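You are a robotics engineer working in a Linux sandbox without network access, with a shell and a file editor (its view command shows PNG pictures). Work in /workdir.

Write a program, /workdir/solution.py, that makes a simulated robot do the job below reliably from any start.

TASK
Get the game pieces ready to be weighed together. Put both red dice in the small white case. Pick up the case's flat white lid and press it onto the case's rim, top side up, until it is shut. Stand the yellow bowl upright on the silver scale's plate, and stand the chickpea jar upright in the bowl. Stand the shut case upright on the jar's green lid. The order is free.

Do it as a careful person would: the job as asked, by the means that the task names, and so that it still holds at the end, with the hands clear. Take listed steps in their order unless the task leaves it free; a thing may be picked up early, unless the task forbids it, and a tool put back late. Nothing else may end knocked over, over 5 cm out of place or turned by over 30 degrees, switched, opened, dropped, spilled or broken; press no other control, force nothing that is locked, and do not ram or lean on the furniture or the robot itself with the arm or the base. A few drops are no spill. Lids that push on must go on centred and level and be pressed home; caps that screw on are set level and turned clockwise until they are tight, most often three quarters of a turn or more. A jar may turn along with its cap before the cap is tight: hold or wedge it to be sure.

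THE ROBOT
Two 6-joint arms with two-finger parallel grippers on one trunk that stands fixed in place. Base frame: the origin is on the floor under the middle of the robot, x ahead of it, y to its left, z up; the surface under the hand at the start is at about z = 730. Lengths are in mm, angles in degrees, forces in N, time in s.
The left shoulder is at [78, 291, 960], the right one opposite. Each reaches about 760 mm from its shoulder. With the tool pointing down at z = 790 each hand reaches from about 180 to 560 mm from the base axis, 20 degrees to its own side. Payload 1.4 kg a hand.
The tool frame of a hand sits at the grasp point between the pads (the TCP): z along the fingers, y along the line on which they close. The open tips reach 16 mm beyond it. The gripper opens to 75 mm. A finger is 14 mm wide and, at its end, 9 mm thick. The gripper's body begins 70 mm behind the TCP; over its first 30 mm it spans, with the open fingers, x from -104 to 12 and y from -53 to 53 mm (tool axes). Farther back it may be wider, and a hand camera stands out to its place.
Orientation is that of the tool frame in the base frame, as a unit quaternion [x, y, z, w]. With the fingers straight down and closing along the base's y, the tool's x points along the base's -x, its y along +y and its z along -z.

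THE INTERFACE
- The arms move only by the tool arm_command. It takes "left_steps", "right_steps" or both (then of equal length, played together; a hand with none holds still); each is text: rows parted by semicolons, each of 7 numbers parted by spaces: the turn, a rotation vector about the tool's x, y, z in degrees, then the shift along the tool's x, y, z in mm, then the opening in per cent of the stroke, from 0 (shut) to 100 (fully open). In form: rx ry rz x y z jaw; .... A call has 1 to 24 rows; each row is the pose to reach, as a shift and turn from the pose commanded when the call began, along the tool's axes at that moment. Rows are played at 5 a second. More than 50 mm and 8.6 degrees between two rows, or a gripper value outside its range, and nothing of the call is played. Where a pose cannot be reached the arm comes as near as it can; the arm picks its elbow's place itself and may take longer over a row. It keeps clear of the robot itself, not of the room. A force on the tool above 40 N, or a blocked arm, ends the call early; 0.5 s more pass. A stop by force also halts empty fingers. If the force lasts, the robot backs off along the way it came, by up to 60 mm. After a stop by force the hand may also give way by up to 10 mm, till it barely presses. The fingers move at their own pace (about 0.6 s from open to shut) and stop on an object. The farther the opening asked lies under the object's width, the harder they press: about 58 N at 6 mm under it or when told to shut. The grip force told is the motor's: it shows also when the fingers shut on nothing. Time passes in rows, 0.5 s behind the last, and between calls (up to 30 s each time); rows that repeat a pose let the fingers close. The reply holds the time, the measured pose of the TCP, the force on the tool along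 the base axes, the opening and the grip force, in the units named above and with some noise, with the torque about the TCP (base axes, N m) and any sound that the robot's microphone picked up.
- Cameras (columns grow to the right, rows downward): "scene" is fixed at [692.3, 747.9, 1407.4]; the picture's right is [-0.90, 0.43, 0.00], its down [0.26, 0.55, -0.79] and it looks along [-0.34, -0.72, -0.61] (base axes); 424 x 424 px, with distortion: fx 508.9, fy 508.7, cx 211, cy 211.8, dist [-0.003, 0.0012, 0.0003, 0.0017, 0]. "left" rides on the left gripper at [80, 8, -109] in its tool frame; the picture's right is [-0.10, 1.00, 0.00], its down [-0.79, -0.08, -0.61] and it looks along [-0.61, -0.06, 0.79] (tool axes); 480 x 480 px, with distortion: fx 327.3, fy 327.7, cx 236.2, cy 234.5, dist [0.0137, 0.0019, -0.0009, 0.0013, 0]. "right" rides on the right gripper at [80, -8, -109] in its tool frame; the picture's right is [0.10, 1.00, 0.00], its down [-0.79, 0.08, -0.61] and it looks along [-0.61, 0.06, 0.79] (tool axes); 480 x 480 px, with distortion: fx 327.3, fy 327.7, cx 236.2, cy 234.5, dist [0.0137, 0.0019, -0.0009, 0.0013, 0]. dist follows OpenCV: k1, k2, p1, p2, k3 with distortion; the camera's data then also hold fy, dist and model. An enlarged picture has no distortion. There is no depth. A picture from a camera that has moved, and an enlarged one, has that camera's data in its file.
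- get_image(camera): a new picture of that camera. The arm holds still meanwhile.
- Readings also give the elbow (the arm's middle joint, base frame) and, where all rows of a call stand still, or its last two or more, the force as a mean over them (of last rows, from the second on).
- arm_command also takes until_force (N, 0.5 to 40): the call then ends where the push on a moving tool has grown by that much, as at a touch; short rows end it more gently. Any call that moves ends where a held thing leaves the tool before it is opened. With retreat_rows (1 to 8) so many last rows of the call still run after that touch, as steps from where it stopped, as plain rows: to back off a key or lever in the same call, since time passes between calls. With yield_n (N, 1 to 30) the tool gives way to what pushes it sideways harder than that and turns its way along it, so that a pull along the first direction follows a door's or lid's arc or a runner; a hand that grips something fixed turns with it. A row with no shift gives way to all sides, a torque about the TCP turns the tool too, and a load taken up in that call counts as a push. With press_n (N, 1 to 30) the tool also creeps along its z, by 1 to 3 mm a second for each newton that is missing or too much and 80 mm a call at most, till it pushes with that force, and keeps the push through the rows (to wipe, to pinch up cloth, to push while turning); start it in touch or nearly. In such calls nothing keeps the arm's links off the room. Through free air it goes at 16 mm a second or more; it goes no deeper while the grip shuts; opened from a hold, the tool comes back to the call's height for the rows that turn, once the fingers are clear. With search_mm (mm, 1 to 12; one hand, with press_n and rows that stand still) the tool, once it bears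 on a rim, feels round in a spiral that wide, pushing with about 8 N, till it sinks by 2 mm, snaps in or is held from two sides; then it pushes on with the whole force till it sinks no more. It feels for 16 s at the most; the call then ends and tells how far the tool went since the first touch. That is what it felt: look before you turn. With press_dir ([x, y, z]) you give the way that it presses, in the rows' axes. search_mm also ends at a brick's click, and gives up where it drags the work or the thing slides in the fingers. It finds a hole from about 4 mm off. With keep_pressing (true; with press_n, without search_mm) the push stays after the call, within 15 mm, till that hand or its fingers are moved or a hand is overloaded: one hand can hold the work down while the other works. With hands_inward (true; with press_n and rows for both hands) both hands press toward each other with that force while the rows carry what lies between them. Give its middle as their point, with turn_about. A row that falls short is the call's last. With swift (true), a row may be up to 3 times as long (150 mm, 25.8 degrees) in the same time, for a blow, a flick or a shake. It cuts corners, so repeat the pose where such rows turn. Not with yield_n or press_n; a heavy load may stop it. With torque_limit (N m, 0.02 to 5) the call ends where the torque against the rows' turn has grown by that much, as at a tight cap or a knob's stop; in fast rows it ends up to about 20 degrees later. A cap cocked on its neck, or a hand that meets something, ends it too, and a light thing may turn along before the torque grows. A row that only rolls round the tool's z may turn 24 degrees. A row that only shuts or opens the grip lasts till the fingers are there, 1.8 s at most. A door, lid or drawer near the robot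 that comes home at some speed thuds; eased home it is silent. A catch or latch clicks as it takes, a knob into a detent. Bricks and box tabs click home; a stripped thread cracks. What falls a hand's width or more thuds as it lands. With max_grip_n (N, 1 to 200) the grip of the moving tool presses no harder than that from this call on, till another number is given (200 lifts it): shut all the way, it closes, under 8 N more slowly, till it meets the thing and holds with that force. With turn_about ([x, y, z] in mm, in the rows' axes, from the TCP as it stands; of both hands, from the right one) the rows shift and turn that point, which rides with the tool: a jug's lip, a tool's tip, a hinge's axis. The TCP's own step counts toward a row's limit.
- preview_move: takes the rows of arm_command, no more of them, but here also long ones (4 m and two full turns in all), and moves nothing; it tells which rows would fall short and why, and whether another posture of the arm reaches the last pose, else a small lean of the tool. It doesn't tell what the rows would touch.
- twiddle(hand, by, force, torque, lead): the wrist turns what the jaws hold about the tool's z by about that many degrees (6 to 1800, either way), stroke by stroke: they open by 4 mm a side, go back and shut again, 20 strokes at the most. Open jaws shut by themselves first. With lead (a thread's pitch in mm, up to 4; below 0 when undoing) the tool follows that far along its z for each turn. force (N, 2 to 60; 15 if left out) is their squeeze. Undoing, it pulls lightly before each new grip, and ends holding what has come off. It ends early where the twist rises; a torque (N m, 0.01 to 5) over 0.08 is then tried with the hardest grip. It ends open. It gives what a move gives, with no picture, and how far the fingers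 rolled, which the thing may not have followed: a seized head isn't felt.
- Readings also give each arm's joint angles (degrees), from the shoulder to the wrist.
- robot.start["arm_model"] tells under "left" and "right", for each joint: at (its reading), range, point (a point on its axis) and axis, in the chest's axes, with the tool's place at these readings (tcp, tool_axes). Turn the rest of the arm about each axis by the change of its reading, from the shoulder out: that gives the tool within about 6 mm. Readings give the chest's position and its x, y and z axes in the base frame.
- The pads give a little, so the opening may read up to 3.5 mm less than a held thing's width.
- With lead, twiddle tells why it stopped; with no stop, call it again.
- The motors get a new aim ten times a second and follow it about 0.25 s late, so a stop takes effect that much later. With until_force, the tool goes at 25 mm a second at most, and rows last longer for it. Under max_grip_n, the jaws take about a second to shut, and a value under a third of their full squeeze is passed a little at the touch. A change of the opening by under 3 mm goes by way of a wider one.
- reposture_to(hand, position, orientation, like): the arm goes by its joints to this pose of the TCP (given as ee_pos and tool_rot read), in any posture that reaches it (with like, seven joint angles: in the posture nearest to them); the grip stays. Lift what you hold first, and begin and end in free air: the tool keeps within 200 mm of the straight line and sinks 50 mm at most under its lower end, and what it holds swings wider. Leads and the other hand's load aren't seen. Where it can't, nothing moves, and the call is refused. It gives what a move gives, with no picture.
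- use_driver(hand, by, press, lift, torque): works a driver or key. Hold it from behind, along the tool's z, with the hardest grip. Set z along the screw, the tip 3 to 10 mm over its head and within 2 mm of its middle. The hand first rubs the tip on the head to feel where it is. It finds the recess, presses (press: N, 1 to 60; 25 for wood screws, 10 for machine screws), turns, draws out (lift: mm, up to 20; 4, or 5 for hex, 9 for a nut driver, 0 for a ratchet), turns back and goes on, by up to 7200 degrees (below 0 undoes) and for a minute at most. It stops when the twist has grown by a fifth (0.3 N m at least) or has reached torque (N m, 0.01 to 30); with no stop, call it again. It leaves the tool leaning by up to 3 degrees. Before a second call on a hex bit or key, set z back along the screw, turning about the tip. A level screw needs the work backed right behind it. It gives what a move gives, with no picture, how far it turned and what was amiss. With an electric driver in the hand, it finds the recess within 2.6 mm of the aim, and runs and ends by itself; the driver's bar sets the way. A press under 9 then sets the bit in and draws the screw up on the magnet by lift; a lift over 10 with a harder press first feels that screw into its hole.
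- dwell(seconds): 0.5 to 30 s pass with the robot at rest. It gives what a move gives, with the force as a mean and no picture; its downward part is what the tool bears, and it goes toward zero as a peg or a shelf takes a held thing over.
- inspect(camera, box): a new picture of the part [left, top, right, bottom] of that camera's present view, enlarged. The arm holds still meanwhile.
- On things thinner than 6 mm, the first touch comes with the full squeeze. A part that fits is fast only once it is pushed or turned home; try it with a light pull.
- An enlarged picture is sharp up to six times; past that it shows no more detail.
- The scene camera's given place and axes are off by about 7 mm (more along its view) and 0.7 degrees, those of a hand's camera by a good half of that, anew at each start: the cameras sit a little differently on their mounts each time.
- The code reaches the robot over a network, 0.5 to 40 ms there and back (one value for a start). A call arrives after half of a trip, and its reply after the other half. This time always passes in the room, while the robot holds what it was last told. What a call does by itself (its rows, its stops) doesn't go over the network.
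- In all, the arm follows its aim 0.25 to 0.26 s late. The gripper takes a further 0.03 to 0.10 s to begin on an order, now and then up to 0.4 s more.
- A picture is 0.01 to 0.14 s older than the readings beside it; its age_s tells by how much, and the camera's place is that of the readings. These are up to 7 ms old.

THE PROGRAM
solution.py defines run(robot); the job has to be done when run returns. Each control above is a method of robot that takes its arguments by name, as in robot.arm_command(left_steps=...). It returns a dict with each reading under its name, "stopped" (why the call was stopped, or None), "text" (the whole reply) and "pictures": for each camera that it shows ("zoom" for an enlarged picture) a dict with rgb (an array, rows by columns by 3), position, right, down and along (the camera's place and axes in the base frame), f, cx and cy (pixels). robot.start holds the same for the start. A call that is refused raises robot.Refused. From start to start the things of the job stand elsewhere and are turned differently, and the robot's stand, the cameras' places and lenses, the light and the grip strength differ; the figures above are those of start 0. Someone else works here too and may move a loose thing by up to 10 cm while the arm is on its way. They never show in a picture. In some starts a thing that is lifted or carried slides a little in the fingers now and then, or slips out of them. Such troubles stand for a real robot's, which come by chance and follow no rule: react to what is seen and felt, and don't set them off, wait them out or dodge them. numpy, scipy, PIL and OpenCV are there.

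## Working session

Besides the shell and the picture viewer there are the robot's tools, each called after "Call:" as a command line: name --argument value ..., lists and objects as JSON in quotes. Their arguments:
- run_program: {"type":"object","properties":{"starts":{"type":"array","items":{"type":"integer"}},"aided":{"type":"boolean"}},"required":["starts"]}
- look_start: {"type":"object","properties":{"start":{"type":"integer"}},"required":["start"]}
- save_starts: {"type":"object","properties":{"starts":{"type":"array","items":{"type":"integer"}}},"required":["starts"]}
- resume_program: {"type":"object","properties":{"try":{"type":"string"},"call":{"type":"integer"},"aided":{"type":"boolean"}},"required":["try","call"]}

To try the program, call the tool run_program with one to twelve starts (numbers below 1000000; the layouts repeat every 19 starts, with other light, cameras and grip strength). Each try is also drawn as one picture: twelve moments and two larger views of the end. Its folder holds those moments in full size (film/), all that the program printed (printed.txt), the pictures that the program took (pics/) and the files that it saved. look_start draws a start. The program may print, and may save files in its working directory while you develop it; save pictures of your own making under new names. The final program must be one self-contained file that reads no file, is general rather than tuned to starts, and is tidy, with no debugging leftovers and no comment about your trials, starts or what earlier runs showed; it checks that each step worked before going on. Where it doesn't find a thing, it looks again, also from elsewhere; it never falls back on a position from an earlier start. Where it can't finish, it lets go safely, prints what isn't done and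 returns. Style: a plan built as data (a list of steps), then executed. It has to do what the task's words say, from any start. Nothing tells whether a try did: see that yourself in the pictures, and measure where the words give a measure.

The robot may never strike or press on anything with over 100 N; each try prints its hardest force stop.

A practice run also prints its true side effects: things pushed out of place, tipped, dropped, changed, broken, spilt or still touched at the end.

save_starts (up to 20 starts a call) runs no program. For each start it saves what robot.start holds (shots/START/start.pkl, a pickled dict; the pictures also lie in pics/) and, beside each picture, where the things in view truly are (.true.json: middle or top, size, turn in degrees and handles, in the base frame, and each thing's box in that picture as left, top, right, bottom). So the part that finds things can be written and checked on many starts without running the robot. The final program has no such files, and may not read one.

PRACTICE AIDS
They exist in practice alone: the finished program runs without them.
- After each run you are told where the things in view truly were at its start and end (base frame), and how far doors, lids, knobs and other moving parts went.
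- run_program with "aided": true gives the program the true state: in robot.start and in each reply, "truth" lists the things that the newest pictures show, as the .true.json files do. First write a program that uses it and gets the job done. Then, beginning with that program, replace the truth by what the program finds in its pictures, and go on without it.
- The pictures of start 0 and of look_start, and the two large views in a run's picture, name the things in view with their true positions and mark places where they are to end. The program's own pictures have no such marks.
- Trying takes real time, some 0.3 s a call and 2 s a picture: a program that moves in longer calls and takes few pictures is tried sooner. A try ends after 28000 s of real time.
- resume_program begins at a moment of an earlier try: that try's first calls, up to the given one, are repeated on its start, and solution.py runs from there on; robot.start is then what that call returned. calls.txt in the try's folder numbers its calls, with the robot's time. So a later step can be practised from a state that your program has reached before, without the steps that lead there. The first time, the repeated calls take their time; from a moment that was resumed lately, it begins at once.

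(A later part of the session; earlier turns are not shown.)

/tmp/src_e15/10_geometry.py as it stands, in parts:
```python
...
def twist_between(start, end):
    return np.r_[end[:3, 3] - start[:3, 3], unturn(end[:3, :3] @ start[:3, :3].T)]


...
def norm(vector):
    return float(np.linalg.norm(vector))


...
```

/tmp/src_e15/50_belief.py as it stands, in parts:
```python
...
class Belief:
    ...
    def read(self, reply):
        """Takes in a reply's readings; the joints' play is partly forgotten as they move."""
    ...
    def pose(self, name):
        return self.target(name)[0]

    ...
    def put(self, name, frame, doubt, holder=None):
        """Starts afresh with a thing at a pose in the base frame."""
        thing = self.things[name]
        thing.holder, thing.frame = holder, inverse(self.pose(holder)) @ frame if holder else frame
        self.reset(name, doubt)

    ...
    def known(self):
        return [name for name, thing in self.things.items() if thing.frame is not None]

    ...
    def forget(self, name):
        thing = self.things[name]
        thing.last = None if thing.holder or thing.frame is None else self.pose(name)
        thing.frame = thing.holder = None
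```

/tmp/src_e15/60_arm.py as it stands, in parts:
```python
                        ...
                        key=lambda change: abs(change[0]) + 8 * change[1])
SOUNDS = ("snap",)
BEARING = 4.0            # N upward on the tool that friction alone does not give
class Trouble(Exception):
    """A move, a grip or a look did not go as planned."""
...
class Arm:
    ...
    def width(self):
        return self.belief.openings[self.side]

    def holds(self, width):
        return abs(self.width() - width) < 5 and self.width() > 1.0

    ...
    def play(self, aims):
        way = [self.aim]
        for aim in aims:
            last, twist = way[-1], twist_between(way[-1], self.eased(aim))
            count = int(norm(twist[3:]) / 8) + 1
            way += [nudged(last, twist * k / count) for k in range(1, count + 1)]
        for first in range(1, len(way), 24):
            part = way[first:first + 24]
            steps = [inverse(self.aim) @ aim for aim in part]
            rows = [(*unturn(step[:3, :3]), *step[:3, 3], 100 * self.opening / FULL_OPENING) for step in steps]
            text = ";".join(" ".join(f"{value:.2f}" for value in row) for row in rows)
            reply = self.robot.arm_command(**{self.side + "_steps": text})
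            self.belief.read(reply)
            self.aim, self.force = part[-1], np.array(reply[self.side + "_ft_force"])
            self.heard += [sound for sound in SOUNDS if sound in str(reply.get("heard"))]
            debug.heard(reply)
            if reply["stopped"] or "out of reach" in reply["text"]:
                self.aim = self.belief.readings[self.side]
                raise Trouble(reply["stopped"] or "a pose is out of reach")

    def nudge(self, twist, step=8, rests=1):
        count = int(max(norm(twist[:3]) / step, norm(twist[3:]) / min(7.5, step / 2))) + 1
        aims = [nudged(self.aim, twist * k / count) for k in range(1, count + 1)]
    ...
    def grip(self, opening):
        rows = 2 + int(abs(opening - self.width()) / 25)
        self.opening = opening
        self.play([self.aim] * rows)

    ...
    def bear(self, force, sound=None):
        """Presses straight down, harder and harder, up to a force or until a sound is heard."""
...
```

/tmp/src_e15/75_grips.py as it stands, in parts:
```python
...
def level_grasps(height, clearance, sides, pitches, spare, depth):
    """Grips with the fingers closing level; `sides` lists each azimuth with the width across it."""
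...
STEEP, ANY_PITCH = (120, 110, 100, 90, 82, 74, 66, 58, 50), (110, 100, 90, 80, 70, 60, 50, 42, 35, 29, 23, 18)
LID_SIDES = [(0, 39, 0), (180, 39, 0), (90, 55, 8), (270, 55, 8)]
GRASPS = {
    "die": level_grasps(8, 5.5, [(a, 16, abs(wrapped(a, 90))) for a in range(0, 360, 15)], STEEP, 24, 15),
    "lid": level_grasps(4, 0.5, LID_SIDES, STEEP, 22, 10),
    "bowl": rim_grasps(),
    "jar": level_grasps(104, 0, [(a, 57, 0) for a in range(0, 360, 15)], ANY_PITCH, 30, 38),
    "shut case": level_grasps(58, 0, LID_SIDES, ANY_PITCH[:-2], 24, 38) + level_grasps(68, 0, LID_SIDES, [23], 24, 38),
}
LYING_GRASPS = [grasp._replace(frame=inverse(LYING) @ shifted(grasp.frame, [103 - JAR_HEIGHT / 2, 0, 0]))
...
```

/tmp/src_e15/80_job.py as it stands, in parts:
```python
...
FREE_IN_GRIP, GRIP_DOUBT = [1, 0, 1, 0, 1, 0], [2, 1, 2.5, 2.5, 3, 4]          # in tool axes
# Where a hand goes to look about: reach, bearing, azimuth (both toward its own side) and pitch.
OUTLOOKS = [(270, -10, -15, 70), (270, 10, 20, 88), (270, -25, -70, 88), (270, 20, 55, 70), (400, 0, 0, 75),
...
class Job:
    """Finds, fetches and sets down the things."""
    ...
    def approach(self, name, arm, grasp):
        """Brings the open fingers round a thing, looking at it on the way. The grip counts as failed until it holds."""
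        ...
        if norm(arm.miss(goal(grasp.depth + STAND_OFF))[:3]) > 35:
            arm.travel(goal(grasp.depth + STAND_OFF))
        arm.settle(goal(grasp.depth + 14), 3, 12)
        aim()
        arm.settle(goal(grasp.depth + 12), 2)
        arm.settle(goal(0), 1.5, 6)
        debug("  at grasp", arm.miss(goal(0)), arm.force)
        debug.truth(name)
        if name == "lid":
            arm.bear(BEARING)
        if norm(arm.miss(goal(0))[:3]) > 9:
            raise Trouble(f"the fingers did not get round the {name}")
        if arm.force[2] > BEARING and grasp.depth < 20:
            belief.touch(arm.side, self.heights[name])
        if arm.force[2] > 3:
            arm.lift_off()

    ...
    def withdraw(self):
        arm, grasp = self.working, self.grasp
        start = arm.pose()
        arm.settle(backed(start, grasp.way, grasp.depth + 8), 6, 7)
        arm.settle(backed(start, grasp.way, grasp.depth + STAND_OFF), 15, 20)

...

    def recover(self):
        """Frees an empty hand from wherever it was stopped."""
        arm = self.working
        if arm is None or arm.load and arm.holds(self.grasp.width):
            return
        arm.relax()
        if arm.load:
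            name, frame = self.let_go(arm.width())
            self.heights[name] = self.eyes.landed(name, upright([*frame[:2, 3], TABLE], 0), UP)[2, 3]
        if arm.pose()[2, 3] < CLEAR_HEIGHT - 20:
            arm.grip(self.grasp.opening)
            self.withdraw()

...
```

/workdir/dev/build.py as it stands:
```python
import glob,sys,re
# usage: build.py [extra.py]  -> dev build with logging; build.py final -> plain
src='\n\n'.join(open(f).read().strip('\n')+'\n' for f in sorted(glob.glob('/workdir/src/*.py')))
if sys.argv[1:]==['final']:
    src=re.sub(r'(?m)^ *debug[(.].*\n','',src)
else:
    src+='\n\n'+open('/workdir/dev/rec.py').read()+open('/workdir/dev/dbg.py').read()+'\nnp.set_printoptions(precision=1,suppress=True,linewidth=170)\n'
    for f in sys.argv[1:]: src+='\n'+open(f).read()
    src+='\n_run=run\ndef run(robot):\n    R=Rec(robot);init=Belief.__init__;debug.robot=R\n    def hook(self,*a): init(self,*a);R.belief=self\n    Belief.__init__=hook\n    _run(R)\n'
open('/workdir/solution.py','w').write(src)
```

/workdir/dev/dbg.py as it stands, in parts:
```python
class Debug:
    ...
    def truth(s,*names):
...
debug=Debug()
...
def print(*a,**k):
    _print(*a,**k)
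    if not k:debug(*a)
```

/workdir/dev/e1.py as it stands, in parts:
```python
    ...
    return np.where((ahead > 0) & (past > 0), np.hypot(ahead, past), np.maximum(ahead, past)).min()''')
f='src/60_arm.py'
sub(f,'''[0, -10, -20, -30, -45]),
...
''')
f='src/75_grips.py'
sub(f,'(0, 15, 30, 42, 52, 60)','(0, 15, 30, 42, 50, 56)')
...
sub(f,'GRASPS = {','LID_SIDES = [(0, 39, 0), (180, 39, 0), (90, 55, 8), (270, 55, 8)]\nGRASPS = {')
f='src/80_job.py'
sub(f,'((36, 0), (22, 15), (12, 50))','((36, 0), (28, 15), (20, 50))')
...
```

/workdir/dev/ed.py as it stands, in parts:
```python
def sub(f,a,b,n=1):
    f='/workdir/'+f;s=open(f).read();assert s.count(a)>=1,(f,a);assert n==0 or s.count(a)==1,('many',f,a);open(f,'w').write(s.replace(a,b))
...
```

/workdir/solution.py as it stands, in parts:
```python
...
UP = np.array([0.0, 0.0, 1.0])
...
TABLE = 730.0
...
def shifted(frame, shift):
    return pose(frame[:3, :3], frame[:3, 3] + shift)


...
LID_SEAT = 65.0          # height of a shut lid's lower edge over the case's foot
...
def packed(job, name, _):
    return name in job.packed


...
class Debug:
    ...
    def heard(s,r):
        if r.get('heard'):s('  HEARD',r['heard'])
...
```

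View /workdir/pics/m.png

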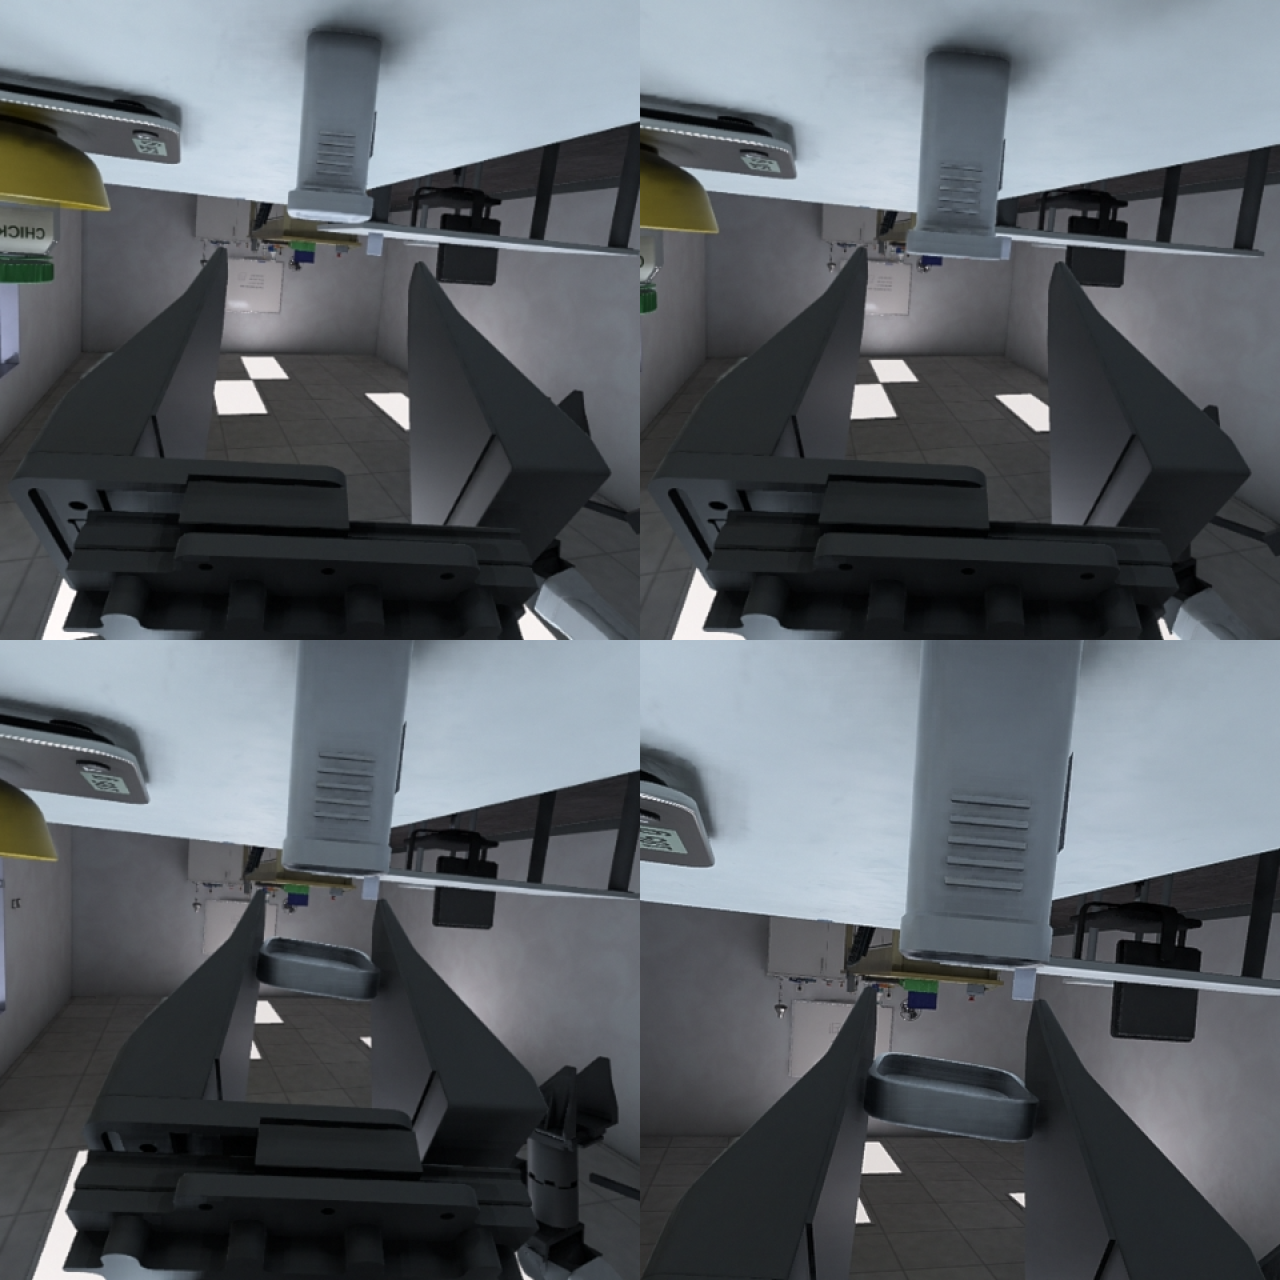

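```bash
cd /workdir && cat src/70_eyes.py; sed -n 1,175p src/50_belief.py
```

```text
# ---------------------------------------------------------------- looking

Posture = namedtuple("Posture", "frame doubt")
UPRIGHT, LEANING = Posture(np.eye(4), (5, 5, 0.01, 0.01, 0.01, 9)), Posture(np.eye(4), (12, 12, 8, 10, 10, 9))
ON_ITS_SIDE = [Posture(upright([0, 0, 0], yaw) @ LYING, (10, 10, 2, 1, 1, 9)) for yaw in (0, 180)]
POSTURES = {"bowl": [UPRIGHT, LEANING], "jar": [UPRIGHT, *ON_ITS_SIDE, LEANING]}
# What a thing may come to stand on: its height and its half sides.
TOPS = {"jar": (JAR_HEIGHT, [25, 25]), "bowl": (BOWL_FLOOR, [30, 30]), "scale": (SCALE_HEIGHT, [85, 110])}
FINE = ("die", "lid", "case")
FINGERS_SEEN = 0.7
RIVAL_YAWS = {"die": (0, 22, 45, 67), "scale": (0, 180)}
BY_LOOKS = ["bowl", "jar", "shut case", "case", "lid", "die", "scale"]
SUSPICION = {**dict.fromkeys(BY_LOOKS, 1), "die": 0.5, "scale": 0.5}          # what a miss says against the camera
Reading = namedtuple("Reading", "verdicts merit places snapshot")
HELD_DRIFT = np.array([0.7, 0.2, 0.7, 0.3, 1.0, 0.3])
HELD_SLIDE = np.array([6, 1, 6, 2, 10, 2])


class Eyes:
    """Takes pictures and feeds them to the belief."""

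    def __init__(self, robot, belief):
        self.robot, self.belief = robot, belief
        self.views = {camera: Picture(camera, data) for camera, data in robot.start["pictures"].items()}
        self.unsure = {side for side in SIDES if not belief.sight(self.views[side], side, FINGERS_SEEN)}

    def develop(self, camera, data):
        """Makes a picture of a reply; a hand camera's place in it is the arm's newest reading."""
        picture = Picture(camera, data)
        if camera in SIDES:
            self.belief.readings[camera] = picture.given @ inverse(self.belief.mounts[camera])
        return picture

    def picture(self, camera):
        """A new picture; a hand's camera whose mount is still unsure is tied to its fingers by it."""
        picture = self.views[camera] = self.develop(camera, self.robot.get_image(camera=camera)["pictures"][camera])
        if camera in self.unsure and self.belief.sight(picture, camera, FINGERS_SEEN):
            self.unsure.remove(camera)
        return picture

    def close_up(self, camera, names, margin=25):
        """An enlarged picture of the place where some things are thought to be, if that is in view."""
        view, into, corners = self.views[camera], inverse(self.belief.camera(camera)[0]), []
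        for name in names:
            shape = self.belief.things[name].shape
            seen = apply(into @ self.belief.pose(name), UP * shape.height / 2)
            middle = view.project(seen)
            if seen[2] > 40 and 0 < middle.min() and middle.max() < view.size:
                radius = (np.hypot(shape.radius, shape.height / 2) + margin) * view.focus[0] / seen[2]
                corners += [middle - radius, middle + radius]
        if not corners:
            return None
        low, high = np.min(corners, 0), np.max(corners, 0)
        side = int(np.clip((high - low).max(), view.size / 6, view.size - 2))
        left, top = np.clip((low + high - side) / 2, 0, view.size - side).astype(int).tolist()
        reply = self.robot.inspect(camera=camera, box=[left, top, left + side, top + side])
        return self.develop(camera, reply["pictures"]["zoom"])

    def recognise(self, picture, name, lenient):
        """Sights a thing; if lenient, it allows for a nudge or a slide in the fingers where that fails."""
        belief, held = self.belief, self.belief.things[name].holder
        belief.loosen(name, HELD_DRIFT if held else 0.25 * STANDING)
        vague = picture.camera in SIDES and belief.vagueness(picture.camera, name) > 8
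        least = STRIKING if name == "scale" else CERTAIN
        verdict = belief.sight(picture, name, least if vague else belief.things[name].plausible)
        debug.note(name, verdict)
        if verdict == 0 and lenient:
            saved = belief.snapshot()
            belief.loosen(name, HELD_SLIDE if held else 7 * STANDING)
            verdict = belief.sight(picture, name, CERTAIN)
            debug.note("(again)", verdict)
            if not verdict:
                belief.restore(saved)
        return verdict

    def interpret(self, picture, names, lenient):
        """Sights things one after another; gives the verdicts, their merit and what follows from them."""
        belief = self.belief
        verdicts = {name: self.recognise(picture, name, lenient) for name in names}
        debug.flush(picture)
        view = inverse(belief.camera(picture.camera)[0])
        return Reading(verdicts, sum(verdict - 0.4 for verdict in verdicts.values() if verdict is not None),
                       {name: (view @ belief.pose(name))[:2, 3] for name in names}, belief.snapshot())

    def study(self, picture, names, lenient=False):
        """Sights things in a picture, the most striking first; gives each one's verdict.

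        One wrong fit misleads a hand's camera on all the rest. So where it misses something, each thing in view
        is tried as the first, also with the arm's errors unlearnt. Such a reading is kept if it explains more,
        and has a missed thing clearly elsewhere.
        """
        belief, camera, saved = self.belief, picture.camera, self.belief.snapshot()
        names = sorted(names, key=lambda name: BY_LOOKS.index(belief.things[name].kind))
        best = plain = self.interpret(picture, names, lenient)
        in_view = [name for name in names if plain.verdicts[name] is not None and not belief.things[name].holder]
        missed = [name for name in in_view if not plain.verdicts[name]]
        if camera in SIDES and len(in_view) > 1 and sum(SUSPICION[belief.things[name].kind] for name in missed) >= 1:
            for afresh, first in itertools.product((False, True), in_view):
                belief.restore(saved)
                if afresh:
                    belief.unlearn(camera)
                elif first == in_view[0] or belief.vagueness(camera, first) < 4:
                    continue
                other = self.interpret(picture, list(dict.fromkeys([first, *names])), lenient)
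                found = [name for name in in_view if other.verdicts[name]]
                elsewhere = any(norm(other.places[name] - plain.places[name]) > 8 for name in found if name in missed)
                if elsewhere and len(found) > 1 and other.merit > best.merit + 0.5 * afresh:
                    best = other
                    debug("   ^ better", afresh)
                    if found == in_view:
                        break
            belief.restore(best.snapshot)
        return best.verdicts

    def examine(self, camera, names):
        closer = self.close_up(camera, names)
        return self.study(closer, names, lenient=True) if closer else {}

    def look(self, camera, *wanted):
        """Looks with one camera, and closer at small or missed things among the wanted; gives the verdicts."""
        belief = self.belief
        if camera not in SIDES:
            in_view = any(belief.share(self.views[camera], name) > 0.3 for name in wanted)
            return self.examine(camera, wanted) if in_view else {}
        verdicts = self.study(self.picture(camera), belief.known())
        doubtful = [name for name in wanted
                    if verdicts[name] == 0 or verdicts[name] and belief.things[name].kind in FINE]
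        for name, verdict in self.examine(camera, doubtful).items():
            verdicts[name] = verdict or verdicts[name]
        return verdicts

    def crowded(self, name, frame):
        """Whether another thing already stands at a place."""
        belief = self.belief
        for other in set(belief.standing()) - {name}:
            offset = (belief.pose(other) - frame)[:3, 3]
            radii = belief.things[name].shape.radius + belief.things[other].shape.radius
            if abs(offset[2]) < 5 and norm(offset[:2]) < radii / 2 + 12:
                return True
        return False

    def landed(self, name, frame, way):
        """A pose on the table, moved along an upward way onto the first thing that would bear it there."""
        belief = self.belief
        for support, (top, half) in TOPS.items():
            if support != name and support in belief.standing() and tilt(belief.pose(support)) < 10:
                rise = belief.pose(support)[2, 3] + top - frame[2, 3]
                raised = shifted(frame, way * rise / way[2])
                if rise > 3 and (np.abs((inverse(belief.pose(support)) @ raised)[:2, 3]) < half).all():
                    return raised
        return frame

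    def recall(self, name, picture):
        """Whether a lost thing shows where it last stood after all."""
        belief, last = self.belief, self.belief.things[name].last
        if last is None or self.crowded(name, last):
            return False
        saved = belief.snapshot()
        belief.put(name, last, 2 * STANDING)
        if belief.share(picture, name) > 0.5 and self.examine(picture.camera, [name]).get(name):
            return True
        belief.restore(saved)
        return False

    def guesses(self, name, picture, height):
        """Yields poses at which a picture may show a thing, each with its posture."""
        belief, kind = self.belief, self.belief.things[name].kind
        eye, screens = belief.camera(picture.camera)[0], belief.screens(picture.camera, name)
        for posture in POSTURES.get(kind, [UPRIGHT]):
            for frame in red_spots(picture, eye, height) if kind == "die" \
                    else candidates(picture, SHAPES[kind], eye, height, screens, posture):
                middle = apply(frame @ posture.frame, UP * SHAPES[kind].height / 2)
                frame = self.landed(name, frame, eye[:3, 3] - middle)
                if posture is not UPRIGHT or not self.crowded(name, frame):
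                    yield frame @ posture.frame, posture

    def search(self, name, picture, height):
        """Looks for a thing all over a picture; a find counts only if a close-up bears it out."""
        belief, camera, saved = self.belief, picture.camera, self.belief.snapshot()
        for guess, posture in self.guesses(name, picture, height):
            belief.spot(name, camera, guess, posture.doubt)
            closer, trials = self.close_up(camera, [name], 20), []
            for yaw in RIVAL_YAWS.get(belief.things[name].kind, (0,)) if closer else ():
                belief.restore(saved)
                belief.spot(name, camera, guess @ upright([0, 0, 0], yaw), posture.doubt)
                if posture is not UPRIGHT:
                    belief.sight(picture, name)
                    belief.loosen(name, np.divide(posture.doubt, 5))
                quality = belief.sight(closer, name) or 0
                trials.append((quality - max(0, 0.7 - belief.share(closer, name)) / 2, belief.snapshot()))
                debug.note(f"search {name}", quality)
            merit, state = max(trials, key=lambda trial: trial[0], default=(0, saved))
            debug.flush(picture)
            if merit >= CERTAIN:
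                belief.restore(state)
                return True
            belief.restore(saved)
        return False
# ---------------------------------------------------------------- what is known, and how well

SCENE_DOUBT = [4.5, 4.5, 9, 0.5, 0.5, 0.5]          # both in the camera's axes
MOUNT_DOUBT = [2.5, 2.5, 5.5, 0.3, 0.3, 0.3]
BASE_DOUBT = [3.5, 3.5, 3.5, 0.3, 0.6, 0.1]
JOINT_DOUBT = [0.6, 0.8, 0.8, 2.5, 1.7, 2.4]
SAG_DOUBT = [0.001, 0.07, 0.1, 0.4, 0.4, 0.4]
PLAY_DOUBT = np.array([0.3, 0.3, 0.3, 0.5, 0.5, 0.5])
ARM_DOUBTS = {"base": BASE_DOUBT, "offset": JOINT_DOUBT, "sag": SAG_DOUBT, "play": PLAY_DOUBT}
TABLE_MIDDLE = np.array([400, 240, TABLE + 60])
PLAUSIBLE, CERTAIN, STRIKING = 0.5, 0.62, 0.72          # shares of a shape's edge points that a picture must bear out
STANDING = np.array([1, 1, 0.01, 0.01, 0.01, 1])


class Thing:
    """A thing's pose is in the base frame, or in the tool frame of the hand that holds it."""

    def __init__(self, kind):
        self.kind, self.frame, self.holder = kind, None, None
        self.last, self.plausible = None, PLAUSIBLE

    @property
    def shape(self):
        return SHAPES[self.kind]


class Belief:
    """A Kalman filter over the cameras' mounts, the joints' reading errors and the things' poses."""

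    def __init__(self, start, things):
        self.things = {name: Thing(kind) for name, kind in things.items()}
        self.chains = {side: Chain(start, side) for side in SIDES}
        doubts = {"scene": SCENE_DOUBT, **{name: np.zeros(6) for name in things}}
        for side in SIDES:
            doubts.update({(side, part): doubt for part, doubt in {"mount": MOUNT_DOUBT, **ARM_DOUBTS}.items()})
        self.slots = {key: slice(6 * i, 6 * i + 6) for i, key in enumerate(doubts)}
        self.state = np.zeros(6 * len(doubts))
        self.spread = np.diag(np.concatenate(list(doubts.values())) ** 2.0)
        self.footings = {side: self.footing(side) for side in SIDES}
        self.joints, self.readings, self.openings = {}, {}, {}
        self.payloads = dict.fromkeys(SIDES, 0.0)
        self.read(start)
        self.scene = Picture("scene", start["pictures"]["scene"]).given
        self.mounts = {side: inverse(self.readings[side]) @ Picture(side, start["pictures"][side]).given
                       for side in SIDES}
        for side, mount in self.mounts.items():
            slot, axes = self.slots[side, "mount"], both(mount[:3, :3])
            self.spread[slot, slot] = axes @ self.spread[slot, slot] @ axes.T

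    def read(self, reply):
        """Takes in a reply's readings; the joints' play is partly forgotten as they move."""
        for side in SIDES:
            joints = np.array(reply[side + "_joint angles"])[MOVING]
            reading = pose(Rotation.from_quat(reply[side + "_tool_rot"]).as_matrix(), reply[side + "_ee_pos"])
            if side in self.joints:
                if np.abs(twist_between(reading, self.readings[side])).max() < 0.25:
                    joints, reading = self.joints[side], self.readings[side]
                moved = np.abs(joints - self.joints[side])
                kept = np.exp(-(moved + 0.3 * moved.max()) / 25)
                slot = self.slots[side, "play"]
                self.state[slot] *= kept
                self.spread[slot] *= kept[:, None]
                self.spread[:, slot] *= kept
                self.spread[slot, slot] += np.diag(PLAY_DOUBT ** 2 * (1 - kept ** 2))
            self.joints[side], self.readings[side] = joints, reading
            self.openings[side] = reply[side + "_gripper_width"]

    def part(self, key):
        return self.state[self.slots[key]]

    def picker(self, key):
        result = np.zeros((6, len(self.state)))
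        result[:, self.slots[key]] = np.eye(6)
        return result

    def joint_errors(self, side, joints):
        """The matrix that gives the true joint angles less the read ones from the state."""
        load = self.chains[side].torques(joints, self.payloads[side])
        return (self.picker((side, "offset")) + self.picker((side, "play"))
                + load[:, None] * self.picker((side, "sag")))

    def footing(self, side):
        """The twist of a whole arm per unit of the state.

        The readings are taken to be about right in the middle of the table, whatever the joints' offsets.
        """
        chain = self.chains[side]
        slope = chain.jacobian(chain.solve(tool_pose(TABLE_MIDDLE * [1, SIDES[side], 1], 0, 90)))
        slope[3:] = 0
        return self.picker((side, "base")) - slope @ self.picker((side, "offset"))

    def hand_at(self, side, reading, joints):
        """The true pose of a tool at some reading, and its twist per unit of the state."""
        chain, errors = self.chains[side], self.joint_errors(side, joints)
        true = joints + errors @ self.state
        frame = nudged(reading, twist_between(chain.pose(joints), chain.pose(true)))
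        slope = lever(frame[:3, 3] - TABLE_MIDDLE * [1, SIDES[side], 1]) @ self.footings[side]
        return nudged(frame, slope @ self.state), slope + chain.jacobian(true) @ errors

    def hand(self, side):
        return self.hand_at(side, self.readings[side], self.joints[side])

    def reading_for(self, side, frame):
        """What the motors read when the tool is truly at this pose."""
        reading = frame
        for _ in range(3):
            joints = self.chains[side].solve(reading, stretch=True)
            reading = nudged(reading, twist_between(self.hand_at(side, reading, joints)[0], frame))
        return reading

    def riding(self, side, local, key):
        hand, slope = self.hand(side)
        frame = hand @ nudged(local, self.part(key))
        return frame, lever(frame[:3, 3] - hand[:3, 3]) @ slope + both(hand[:3, :3]) @ self.picker(key)

    def camera(self, camera):
        if camera in SIDES:
            return self.riding(camera, self.mounts[camera], (camera, "mount"))
        frame = self.scene @ nudged(np.eye(4), self.part("scene"))
        return frame, both(self.scene[:3, :3]) @ self.picker("scene")

    def target(self, name):
        if name in SIDES:
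            return self.hand(name)
        thing = self.things[name]
        if thing.holder:
            return self.riding(thing.holder, thing.frame, name)
        return nudged(thing.frame, self.part(name)), self.picker(name)

    def pose(self, name):
        return self.target(name)[0]

    def relation(self, origin, target):
        """One located frame in the axes of another, with its twist per unit of the state."""
        (base, base_slope), (frame, slope) = origin, target
        slope = both(base[:3, :3].T) @ (slope - lever(frame[:3, 3] - base[:3, 3]) @ base_slope)
        return inverse(base) @ frame, slope

    def reset(self, key, doubt):
        slot = self.slots[key]
        self.state[slot] = self.spread[slot] = self.spread[:, slot] = 0
        self.spread[slot, slot] = np.diag(np.square(doubt))

    def put(self, name, frame, doubt, holder=None):
        """Starts afresh with a thing at a pose in the base frame."""
        thing = self.things[name]
        thing.holder, thing.frame = holder, inverse(self.pose(holder)) @ frame if holder else frame
        self.reset(name, doubt)

    def unlearn(self, side):
        """Starts afresh with an arm's reading errors."""
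        for part, doubt in ARM_DOUBTS.items():
            self.reset((side, part), doubt)

    def vagueness(self, camera, name):
        """By how many mm a thing may be off across a camera's view."""
        slope = self.relation(self.camera(camera), self.target(name))[1][:2]
        return np.sqrt(np.linalg.eigvalsh(slope @ self.spread @ slope.T)[-1])

    def loosen(self, name, doubt):
        slot = self.slots[name]
        self.spread[slot, slot] += np.diag(np.square(doubt))

    def correct(self, relation, measured, information):
        """Takes in a measured pose; `relation` gives the expected one for the present state."""
        prior = self.state.copy()
        for _ in range(3):
            expected, slope = relation()
            gain = self.spread @ slope.T @ np.linalg.solve(
                np.eye(6) + information @ slope @ self.spread @ slope.T, information)
            self.state = prior + gain @ (twist_between(expected, measured) + slope @ (self.state - prior))
        self.spread -= gain @ slope @ self.spread
        self.spread = (self.spread + self.spread.T) / 2

    def touch(self, side, height):
```

```bash
cd /workdir/dev && sed -n 175,291p ../src/50_belief.py | grep -n "def forget" -A10; python3 - <<'E'
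from ed import *
f='src/60_arm.py'
sub(f,'SOUNDS = ("snap",)','SOUNDS = ("snap", "pop")          # the lid going on, and coming off')
sub(f,'''            self.heard += [sound for sound in SOUNDS if sound in str(reply.get("heard"))]
''','''            sounds = [sound for sound in SOUNDS if sound in str(reply.get("heard"))]
            self.heard += sounds
''')
sub(f,'''                raise Trouble(reply["stopped"] or "a pose is out of reach")
''','''                raise Trouble(reply["stopped"] or "a pose is out of reach")
            if "pop" in sounds:
                raise Trouble("the lid popped off")
''')
f='src/75_grips.py'
sub(f,'''    "shut case": level_grasps(58, 0, LID_SIDES, ANY_PITCH[:-2], 24, 38) + level_grasps(68, 0, LID_SIDES, [23], 24, 38),
''','''    # The pads must cover the lid's side at any pitch: their edges alone would wedge it off.
    "shut case": [grasp for pitch in ANY_PITCH[:-1]
                  for grasp in level_grasps(np.interp(pitch, [29, 60], [68, 58]), 0, LID_SIDES, [pitch], 24, 38)],
''')
f='src/80_job.py'
sub(f,'''        if name == "lid":
            arm.bear(BEARING)
''','''        if name == "lid" and self.heights[name] < TABLE + 30:
            arm.bear(BEARING)
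''')
sub(f,'''    def recover(self):
        """Frees an empty hand from wherever it was stopped."""
        arm = self.working
''','''    def reopen(self, arm):
        """Takes note that the lid has come off: it lies loose on the rim, or is all that the hand still holds."""
        belief, held = self.belief, arm.load == "case"
        self.packed.remove("lid")
        belief.things["case"].kind = "case"
        if "case" in belief.known():
            frame = shifted(belief.pose("case"), UP * (LID_SEAT + 2))
            belief.put("lid", frame, LOOSE_LID_DOUBT, arm.side if held else None)
            self.heights["lid"] = frame[2, 3]
        if held:
            arm.load = "lid"
            belief.forget("case")

    def recover(self):
        """Frees an empty hand from wherever it was stopped."""
        arm = self.working
        if arm and "pop" in arm.heard:
            arm.heard.clear()
            if "lid" in self.packed:
                self.reopen(arm)
''')
sub(f,'''# Where a hand goes to look about''','''LOOSE_LID_DOUBT = [3, 3, 2, 4, 4, 2]
# Where a hand goes to look about''')
E
cat > x_pop.py <<'E'
_new=GRASPS["shut case"];GRASPS["shut case"]=level_grasps(57, 0, LID_SIDES, [29], 24, 38)
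_re=Job.reopen
def _reopen(self,arm):
    GRASPS["shut case"]=_new;_re(self,arm)
Job.reopen=_reopen
E
cd .. && grep -n "def forget" -A8 src/50_belief.py; python3 dev/build.py dev/x_pop.py; python3 -c "import ast;ast.parse(open('solution.py').read())"
```

```text
114:    def forget(self, name):
115-        thing = self.things[name]
116-        thing.last = None if thing.holder or thing.frame is None else self.pose(name)
117-        thing.frame = thing.holder = None
288:    def forget(self, name):
289-        thing = self.things[name]
290-        thing.last = None if thing.holder or thing.frame is None else self.pose(name)
291-        thing.frame = thing.holder = None
```

Call:
run_program --starts '[129,110,56,53,127,117]' --aided true

```text
start 129: the program ran to its end; ended at 354 s after 323 calls; force stops 0; side effects: none; picture: runs/028_start129/film.png
truly, at the start (base frame, mm): dice middle [379.0, 20.0, 738.0], turned -128.0 degrees; small case middle [402.0, -32.0, 765.0], turned -120.0 degrees; dice middle [477.0, 54.0, 738.0], turned 9.0 degrees; bowl middle [472.0, -193.0, 758.0], turned -79.0 degrees; kitchen scale pan top [690.0, -27.0, 748.0], turned -135.0 degrees; chickpea jar middle [551.0, 292.0, 784.0], turned -26.0 degrees; chickpea jar lid middle [551.0, 292.0, 834.0], turned -26.0 degrees; small case lid middle [544.0, 149.0, 735.0], turned -135.0 degrees; kitchen scale tare button middle [578.0, 8.0, 749.0], slid to -0.0 (shut 0.0, open 2.0)
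truly, at the end (base frame, mm): small case middle [681.0, -33.0, 902.0], turned -163.0 degrees; bowl middle [681.0, -30.0, 776.0], turned -88.0 degrees; kitchen scale pan top [690.0, -27.0, 748.0], turned -135.0 degrees; chickpea jar middle [680.0, -31.0, 809.0], turned -53.0 degrees; chickpea jar lid middle [680.0, -31.0, 859.0], turned -53.0 degrees
truly, parts that move: kitchen scale tare button slides from 0 (shut) to 2 (open) mm: -0 at the start, -0 to -0 on the way, -0 at the end
put the first die in the case
put the second die in the case
press the lid onto the case
stand the bowl on the scale
stand the jar in the bowl
stand the case on the jar
the job is done

start 110: the program ran to its end; ended at 397 s after 347 calls; force stops 0; side effects: none; picture: runs/028_start110/film.png
truly, at the start (base frame, mm): dice middle [379.0, 20.0, 738.0], turned -128.0 degrees; small case middle [402.0, -32.0, 765.0], turned -120.0 degrees; dice middle [477.0, 54.0, 738.0], turned 9.0 degrees; bowl middle [472.0, -193.0, 758.0], turned -79.0 degrees; kitchen scale pan top [690.0, -27.0, 748.0], turned -135.0 degrees; chickpea jar middle [551.0, 292.0, 784.0], turned -26.0 degrees; chickpea jar lid middle [551.0, 292.0, 834.0], turned -26.0 degrees; small case lid middle [544.0, 148.0, 735.0], turned -135.0 degrees; kitchen scale tare button middle [578.0, 8.0, 749.0], slid to -0.0 (shut 0.0, open 2.0)
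truly, at the end (base frame, mm): small case middle [689.0, -31.0, 902.0], turned -154.0 degrees; bowl middle [686.0, -32.0, 776.0], turned -89.0 degrees; chickpea jar middle [685.0, -31.0, 809.0], turned -53.0 degrees; chickpea jar lid middle [685.0, -31.0, 859.0], turned -53.0 degrees
truly, parts that move: kitchen scale tare button slides from 0 (shut) to 2 (open) mm: -0 at the start, -0 to -0 on the way, -0 at the end
put the first die in the case
put the second die in the case
press the lid onto the case
stand the bowl on the scale
stand the jar in the bowl
stand the case on the jar
the job is done

start 56: the program ran to its end; ended at 371 s after 321 calls; force stops 0; side effects: none; picture: runs/028_start56/film.png
truly, at the start (base frame, mm): dice middle [383.0, 57.0, 738.0], turned -177.0 degrees; small case middle [418.0, -2.0, 765.0], turned 14.0 degrees; dice middle [537.0, 180.0, 738.0], turned 132.0 degrees; bowl middle [580.0, -249.0, 758.0], turned -112.0 degrees; kitchen scale pan top [736.0, -51.0, 748.0], turned -135.0 degrees; chickpea jar middle [778.0, 279.0, 784.0], turned 139.0 degrees; chickpea jar lid middle [778.0, 279.0, 834.0], turned 139.0 degrees; small case lid middle [590.0, 124.0, 735.0], turned -135.0 degrees
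truly, at the end (base frame, mm): small case middle [712.0, -60.0, 902.0], turned 24.0 degrees; bowl middle [710.0, -59.0, 776.0], turned -81.0 degrees; kitchen scale pan top [736.0, -51.0, 748.0], turned -135.0 degrees; chickpea jar middle [712.0, -61.0, 809.0], turned 115.0 degrees; chickpea jar lid middle [712.0, -61.0, 859.0], turned 115.0 degrees
truly, parts that move: kitchen scale tare button slides from 0 (shut) to 2 (open) mm: -0 at the start, -0 to -0 on the way, -0 at the end
put the first die in the case
put the second die in the case
press the lid onto the case
stand the bowl on the scale
stand the jar in the bowl
stand the case on the jar
the job is done

start 53: the program ran to its end; ended at 360 s after 317 calls; force stops 0; side effects: none; picture: runs/028_start53/film.png
truly, at the start (base frame, mm): dice middle [379.0, 20.0, 738.0], turned -128.0 degrees; small case middle [402.0, -32.0, 765.0], turned -120.0 degrees; dice middle [477.0, 54.0, 738.0], turned 9.0 degrees; bowl middle [472.0, -193.0, 758.0], turned -79.0 degrees; kitchen scale pan top [690.0, -27.0, 748.0], turned -135.0 degrees; chickpea jar middle [551.0, 292.0, 784.0], turned -26.0 degrees; chickpea jar lid middle [551.0, 292.0, 834.0], turned -26.0 degrees; small case lid middle [544.0, 149.0, 735.0], turned -135.0 degrees; kitchen scale tare button middle [578.0, 8.0, 749.0], slid to -0.0 (shut 0.0, open 2.0)
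truly, at the end (base frame, mm): small case middle [688.0, -33.0, 902.0], turned -158.0 degrees; bowl middle [683.0, -33.0, 776.0], turned -48.0 degrees; chickpea jar middle [686.0, -35.0, 809.0], turned -51.0 degrees; chickpea jar lid middle [686.0, -35.0, 859.0], turned -51.0 degrees
truly, parts that move: kitchen scale tare button slides from 0 (shut) to 2 (open) mm: -0 at the start, -0 to -0 on the way, -0 at the end
put the first die in the case
put the second die in the case
press the lid onto the case
stand the bowl on the scale
stand the jar in the bowl
stand the case on the jar
the job is done

start 127: the program ran to its end; ended at 351 s after 320 calls; force stops 0; side effects: none; picture: runs/028_start127/film.png
truly, at the start (base frame, mm): dice middle [569.0, 93.0, 738.0], turned -67.0 degrees; small case middle [489.0, 23.0, 765.0], turned -127.0 degrees; dice middle [523.0, 300.0, 738.0], turned 150.0 degrees; bowl middle [390.0, -171.0, 758.0], turned -62.0 degrees; kitchen scale pan top [724.0, 7.0, 748.0], turned -135.0 degrees; chickpea jar middle [742.0, 325.0, 784.0], turned 96.0 degrees; chickpea jar lid middle [742.0, 325.0, 834.0], turned 96.0 degrees; small case lid middle [578.0, 182.0, 735.0], turned -135.0 degrees; kitchen scale tare button middle [612.0, 42.0, 749.0], slid to -0.0 (shut 0.0, open 2.0)
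truly, at the end (base frame, mm): small case middle [704.0, 16.0, 902.0], turned -113.0 degrees; bowl middle [696.0, 19.0, 776.0], turned -49.0 degrees; chickpea jar middle [699.0, 17.0, 809.0], turned 69.0 degrees; chickpea jar lid middle [699.0, 17.0, 859.0], turned 69.0 degrees
truly, parts that move: kitchen scale tare button slides from 0 (shut) to 2 (open) mm: -0 at the start, -0 to -0 on the way, -0 at the end
put the first die in the case
put the second die in the case
press the lid onto the case
stand the bowl on the scale
stand the jar in the bowl
stand the case on the jar
the job is done

start 117: the program ran to its end; ended at 361 s after 316 calls; force stops 0; side effects: none; picture: runs/028_start117/film.png
truly, at the start (base frame, mm): dice middle [430.0, -49.0, 738.0], turned -94.0 degrees; small case middle [387.0, -28.0, 765.0], turned 31.0 degrees; dice middle [542.0, 229.0, 738.0], turned -114.0 degrees; bowl middle [528.0, -289.0, 758.0], turned -14.0 degrees; kitchen scale pan top [680.0, -37.0, 748.0], turned -135.0 degrees; chickpea jar middle [759.0, 219.0, 784.0], turned 116.0 degrees; chickpea jar lid middle [759.0, 219.0, 834.0], turned 116.0 degrees; small case lid middle [535.0, 139.0, 735.0], turned -135.0 degrees; kitchen scale tare button middle [568.0, -2.0, 749.0], slid to -0.0 (shut 0.0, open 2.0)
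truly, at the end (base frame, mm): small case middle [676.0, -37.0, 902.0], turned 64.0 degrees; bowl middle [676.0, -37.0, 776.0], turned -4.0 degrees; kitchen scale pan top [680.0, -37.0, 748.0], turned -135.0 degrees; chickpea jar middle [678.0, -37.0, 809.0], turned 92.0 degrees; chickpea jar lid middle [678.0, -37.0, 859.0], turned 92.0 degrees
truly, parts that move: kitchen scale tare button slides from 0 (shut) to 2 (open) mm: -0 at the start, -0 to -0 on the way, -0 at the end
put the first die in the case
put the second die in the case
press the lid onto the case
stand the bowl on the scale
stand the jar in the bowl
stand the case on the jar
the job is done
```

```bash
cd /workdir && cat > dev/x_pop.py <<'E'
_pick=Job.pick;_state={'popped':False}
def pick(self,name,arm,grasp):
    if name=="case" and not _state['popped']:
        _state['popped']=True
        az=[a for a in (0,180,90,270) if norm(twist_between(level_grasps(58,0,[(a,39,0)],[40],24,38)[0].frame,grasp.frame)[3:])<45][0]
        pitch=90-np.degrees(np.arccos(-grasp.frame[2,2]))
        for h in (56,54,52,50,48,46,44):
            g=level_grasps(h,0,[(az,grasp.width,0)],[min(pitch,35)],24,38)[0]
            self.approach(name,arm,g);self.failed.pop()
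            arm.grip(0);print('test grip',h,round(pitch),arm.width());debug.truth('case','lid')
            arm.grip(g.opening);self.withdraw()
    _pick(self,name,arm,grasp)
Job.pick=pick
E
python3 dev/build.py dev/x_pop.py
```

```text
(no output)
```

Call:
run_program --starts '[129,110,56,119,128,100]' --aided true

```text
start 129: the program ran to its end; ended at 474 s after 422 calls; force stops 0; side effects: none; picture: runs/029_start129/film.png
truly, at the start (base frame, mm): dice middle [379.0, 20.0, 738.0], turned -128.0 degrees; small case middle [402.0, -32.0, 765.0], turned -120.0 degrees; dice middle [477.0, 54.0, 738.0], turned 9.0 degrees; bowl middle [472.0, -193.0, 758.0], turned -79.0 degrees; kitchen scale pan top [690.0, -27.0, 748.0], turned -135.0 degrees; chickpea jar middle [551.0, 292.0, 784.0], turned -26.0 degrees; chickpea jar lid middle [551.0, 292.0, 834.0], turned -26.0 degrees; small case lid middle [544.0, 149.0, 735.0], turned -135.0 degrees; kitchen scale tare button middle [578.0, 8.0, 749.0], slid to -0.0 (shut 0.0, open 2.0)
truly, at the end (base frame, mm): small case middle [684.0, -28.0, 902.0], turned -154.0 degrees; bowl middle [682.0, -30.0, 776.0], turned -89.0 degrees; kitchen scale pan top [690.0, -27.0, 748.0], turned -135.0 degrees; chickpea jar middle [682.0, -31.0, 809.0], turned -53.0 degrees; chickpea jar lid middle [682.0, -31.0, 859.0], turned -53.0 degrees
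truly, parts that move: kitchen scale tare button slides from 0 (shut) to 2 (open) mm: -0 at the start, -0 to -0 on the way, -0 at the end
put the first die in the case
put the second die in the case
press the lid onto the case
stand the bowl on the scale
stand the jar in the bowl
stand the case on the jar
test grip 56 29 39.0
test grip 54 29 36.6
test grip 52 29 36.1
test grip 50 29 35.8
test grip 48 29 35.8
test grip 46 29 35.6
test grip 44 29 35.6
the job is done

start 110: the program ran to its end; ended at 504 s after 438 calls; force stops 0; side effects: none; picture: runs/029_start110/film.png
truly, at the start (base frame, mm): dice middle [379.0, 20.0, 738.0], turned -128.0 degrees; small case middle [402.0, -32.0, 765.0], turned -120.0 degrees; dice middle [477.0, 54.0, 738.0], turned 9.0 degrees; bowl middle [472.0, -193.0, 758.0], turned -79.0 degrees; kitchen scale pan top [690.0, -27.0, 748.0], turned -135.0 degrees; chickpea jar middle [551.0, 292.0, 784.0], turned -26.0 degrees; chickpea jar lid middle [551.0, 292.0, 834.0], turned -26.0 degrees; small case lid middle [544.0, 148.0, 735.0], turned -135.0 degrees; kitchen scale tare button middle [578.0, 8.0, 749.0], slid to -0.0 (shut 0.0, open 2.0)
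truly, at the end (base frame, mm): small case middle [689.0, -30.0, 902.0], turned -152.0 degrees; bowl middle [686.0, -32.0, 776.0], turned -92.0 degrees; chickpea jar middle [687.0, -31.0, 809.0], turned -52.0 degrees; chickpea jar lid middle [687.0, -31.0, 859.0], turned -52.0 degrees
truly, parts that move: kitchen scale tare button slides from 0 (shut) to 2 (open) mm: -0 at the start, -0 to -0 on the way, -0 at the end
put the first die in the case
put the second die in the case
press the lid onto the case
stand the bowl on the scale
  trouble: the bowl is not where it was
stand the bowl on the scale
stand the jar in the bowl
stand the case on the jar
test grip 56 29 34.9
test grip 54 29 36.4
test grip 52 29 36.7
test grip 50 29 35.8
test grip 48 29 35.6
test grip 46 29 36.0
test grip 44 29 35.6
the job is done

start 56: the program ran to its end; ended at 603 s after 515 calls; force stops 0; side effects: none; picture: runs/029_start56/film.png
truly, at the start (base frame, mm): dice middle [383.0, 57.0, 738.0], turned -177.0 degrees; small case middle [418.0, -2.0, 765.0], turned 14.0 degrees; dice middle [537.0, 180.0, 738.0], turned 132.0 degrees; bowl middle [580.0, -249.0, 758.0], turned -112.0 degrees; kitchen scale pan top [736.0, -51.0, 748.0], turned -135.0 degrees; chickpea jar middle [778.0, 279.0, 784.0], turned 139.0 degrees; chickpea jar lid middle [778.0, 279.0, 834.0], turned 139.0 degrees; small case lid middle [590.0, 124.0, 735.0], turned -135.0 degrees
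truly, at the end (base frame, mm): small case middle [716.0, -55.0, 902.0], turned -63.0 degrees; bowl middle [712.0, -60.0, 776.0], turned -81.0 degrees; kitchen scale pan top [736.0, -51.0, 748.0], turned -135.0 degrees; chickpea jar middle [715.0, -58.0, 809.0], turned 107.0 degrees; chickpea jar lid middle [715.0, -58.0, 859.0], turned 107.0 degrees
truly, parts that move: kitchen scale tare button slides from 0 (shut) to 2 (open) mm: -0 at the start, -0 to -0 on the way, -0 at the end
put the first die in the case
put the second die in the case
press the lid onto the case
stand the bowl on the scale
stand the jar in the bowl
  trouble: the jar needed another grip
stand the jar in the bowl
stand the case on the jar
test grip 56 23 51.3
test grip 54 23 51.7
test grip 52 23 52.1
test grip 50 23 52.1
test grip 48 23 52.2
test grip 46 23 52.1
test grip 44 23 52.0
the job is done

start 119: the program ran to its end; ended at 511 s after 436 calls; force stops 0; side effects: none; picture: runs/029_start119/film.png
truly, at the start (base frame, mm): dice middle [422.0, -190.0, 738.0], turned 121.0 degrees; small case middle [509.0, -198.0, 765.0], turned 179.0 degrees; dice middle [303.0, -24.0, 738.0], turned 161.0 degrees; bowl middle [627.0, -306.0, 758.0], turned 179.0 degrees; kitchen scale pan top [657.0, -15.0, 748.0], turned -90.0 degrees; chickpea jar middle [525.0, 255.0, 784.0], turned 5.0 degrees; chickpea jar lid middle [525.0, 255.0, 834.0], turned 5.0 degrees; small case lid middle [430.0, 6.0, 735.0], turned -90.0 degrees; kitchen scale tare button middle [553.0, -70.0, 749.0], slid to -0.0 (shut 0.0, open 2.0)
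truly, at the end (base frame, mm): small case middle [662.0, -14.0, 902.0], turned -151.0 degrees; bowl middle [655.0, -14.0, 776.0], turned 165.0 degrees; chickpea jar middle [659.0, -13.0, 809.0], turned -25.0 degrees; chickpea jar lid middle [659.0, -13.0, 859.0], turned -25.0 degrees
truly, parts that move: kitchen scale tare button slides from 0 (shut) to 2 (open) mm: -0 at the start, -0 to -0 on the way, -0 at the end
put the first die in the case
put the second die in the case
press the lid onto the case
stand the bowl on the scale
stand the jar in the bowl
stand the case on the jar
test grip 56 35 39.7
test grip 54 35 39.7
test grip 52 35 38.2
test grip 50 35 37.3
test grip 48 35 36.9
test grip 46 35 35.6
test grip 44 35 35.8
the job is done

start 128: the program ran to its end; ended at 463 s after 416 calls; force stops 0; side effects: none; picture: runs/029_start128/film.png
truly, at the start (base frame, mm): dice middle [472.0, -109.0, 738.0], turned -103.0 degrees; small case middle [417.0, 17.0, 765.0], turned 37.0 degrees; dice middle [394.0, 77.0, 738.0], turned -127.0 degrees; bowl middle [453.0, -311.0, 758.0], turned 130.0 degrees; kitchen scale pan top [712.0, -176.0, 748.0], turned -135.0 degrees; chickpea jar middle [626.0, 121.0, 784.0], turned 90.0 degrees; chickpea jar lid middle [626.0, 121.0, 834.0], turned 90.0 degrees; kitchen scale tare button middle [600.0, -141.0, 749.0], slid to -0.0 (shut 0.0, open 2.0); small case lid middle [566.0, -1.0, 735.0], turned -135.0 degrees
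truly, at the end (base frame, mm): dice middle [713.0, -175.0, 894.0], turned -84.0 degrees; small case middle [723.0, -174.0, 902.0], turned 7.0 degrees; bowl middle [715.0, -174.0, 776.0], turned -177.0 degrees; kitchen scale pan top [712.0, -176.0, 748.0], turned -135.0 degrees; chickpea jar middle [717.0, -172.0, 809.0], turned 58.0 degrees; chickpea jar lid middle [717.0, -172.0, 859.0], turned 58.0 degrees
truly, parts that move: kitchen scale tare button slides from 0 (shut) to 2 (open) mm: -0 at the start, -0 to -0 on the way, -0 at the end
put the first die in the case
put the second die in the case
press the lid onto the case
stand the bowl on the scale
stand the jar in the bowl
stand the case on the jar
test grip 56 29 39.7
test grip 54 29 37.7
test grip 52 29 36.2
test grip 50 29 36.2
test grip 48 29 35.4
test grip 46 29 35.7
test grip 44 29 36.1
the job is done

start 100: the program ran to its end; ended at 487 s after 444 calls; force stops 0; side effects: none; picture: runs/029_start100/film.png
truly, at the start (base frame, mm): dice middle [422.0, -190.0, 738.0], turned 121.0 degrees; small case middle [509.0, -198.0, 765.0], turned 179.0 degrees; dice middle [303.0, -24.0, 738.0], turned 161.0 degrees; bowl middle [627.0, -306.0, 758.0], turned 179.0 degrees; kitchen scale pan top [657.0, -15.0, 748.0], turned -90.0 degrees; chickpea jar middle [525.0, 255.0, 784.0], turned 5.0 degrees; chickpea jar lid middle [525.0, 255.0, 834.0], turned 5.0 degrees; small case lid middle [430.0, 6.0, 735.0], turned -90.0 degrees; kitchen scale tare button middle [553.0, -70.0, 749.0], slid to -0.0 (shut 0.0, open 2.0)
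truly, at the end (base frame, mm): small case middle [655.0, -12.0, 902.0], turned -150.0 degrees; bowl middle [659.0, -12.0, 776.0], turned -180.0 degrees; chickpea jar middle [658.0, -11.0, 809.0], turned -26.0 degrees; chickpea jar lid middle [658.0, -11.0, 859.0], turned -26.0 degrees
truly, parts that move: kitchen scale tare button slides from 0 (shut) to 2 (open) mm: -0 at the start, -0 to -0 on the way, -0 at the end
put the first die in the case
put the second die in the case
press the lid onto the case
stand the bowl on the scale
stand the jar in the bowl
stand the case on the jar
test grip 56 35 39.6
test grip 54 35 39.4
test grip 52 35 39.0
test grip 50 35 35.7
test grip 48 35 36.5
test grip 46 35 36.1
test grip 44 35 35.8
the job is done
```

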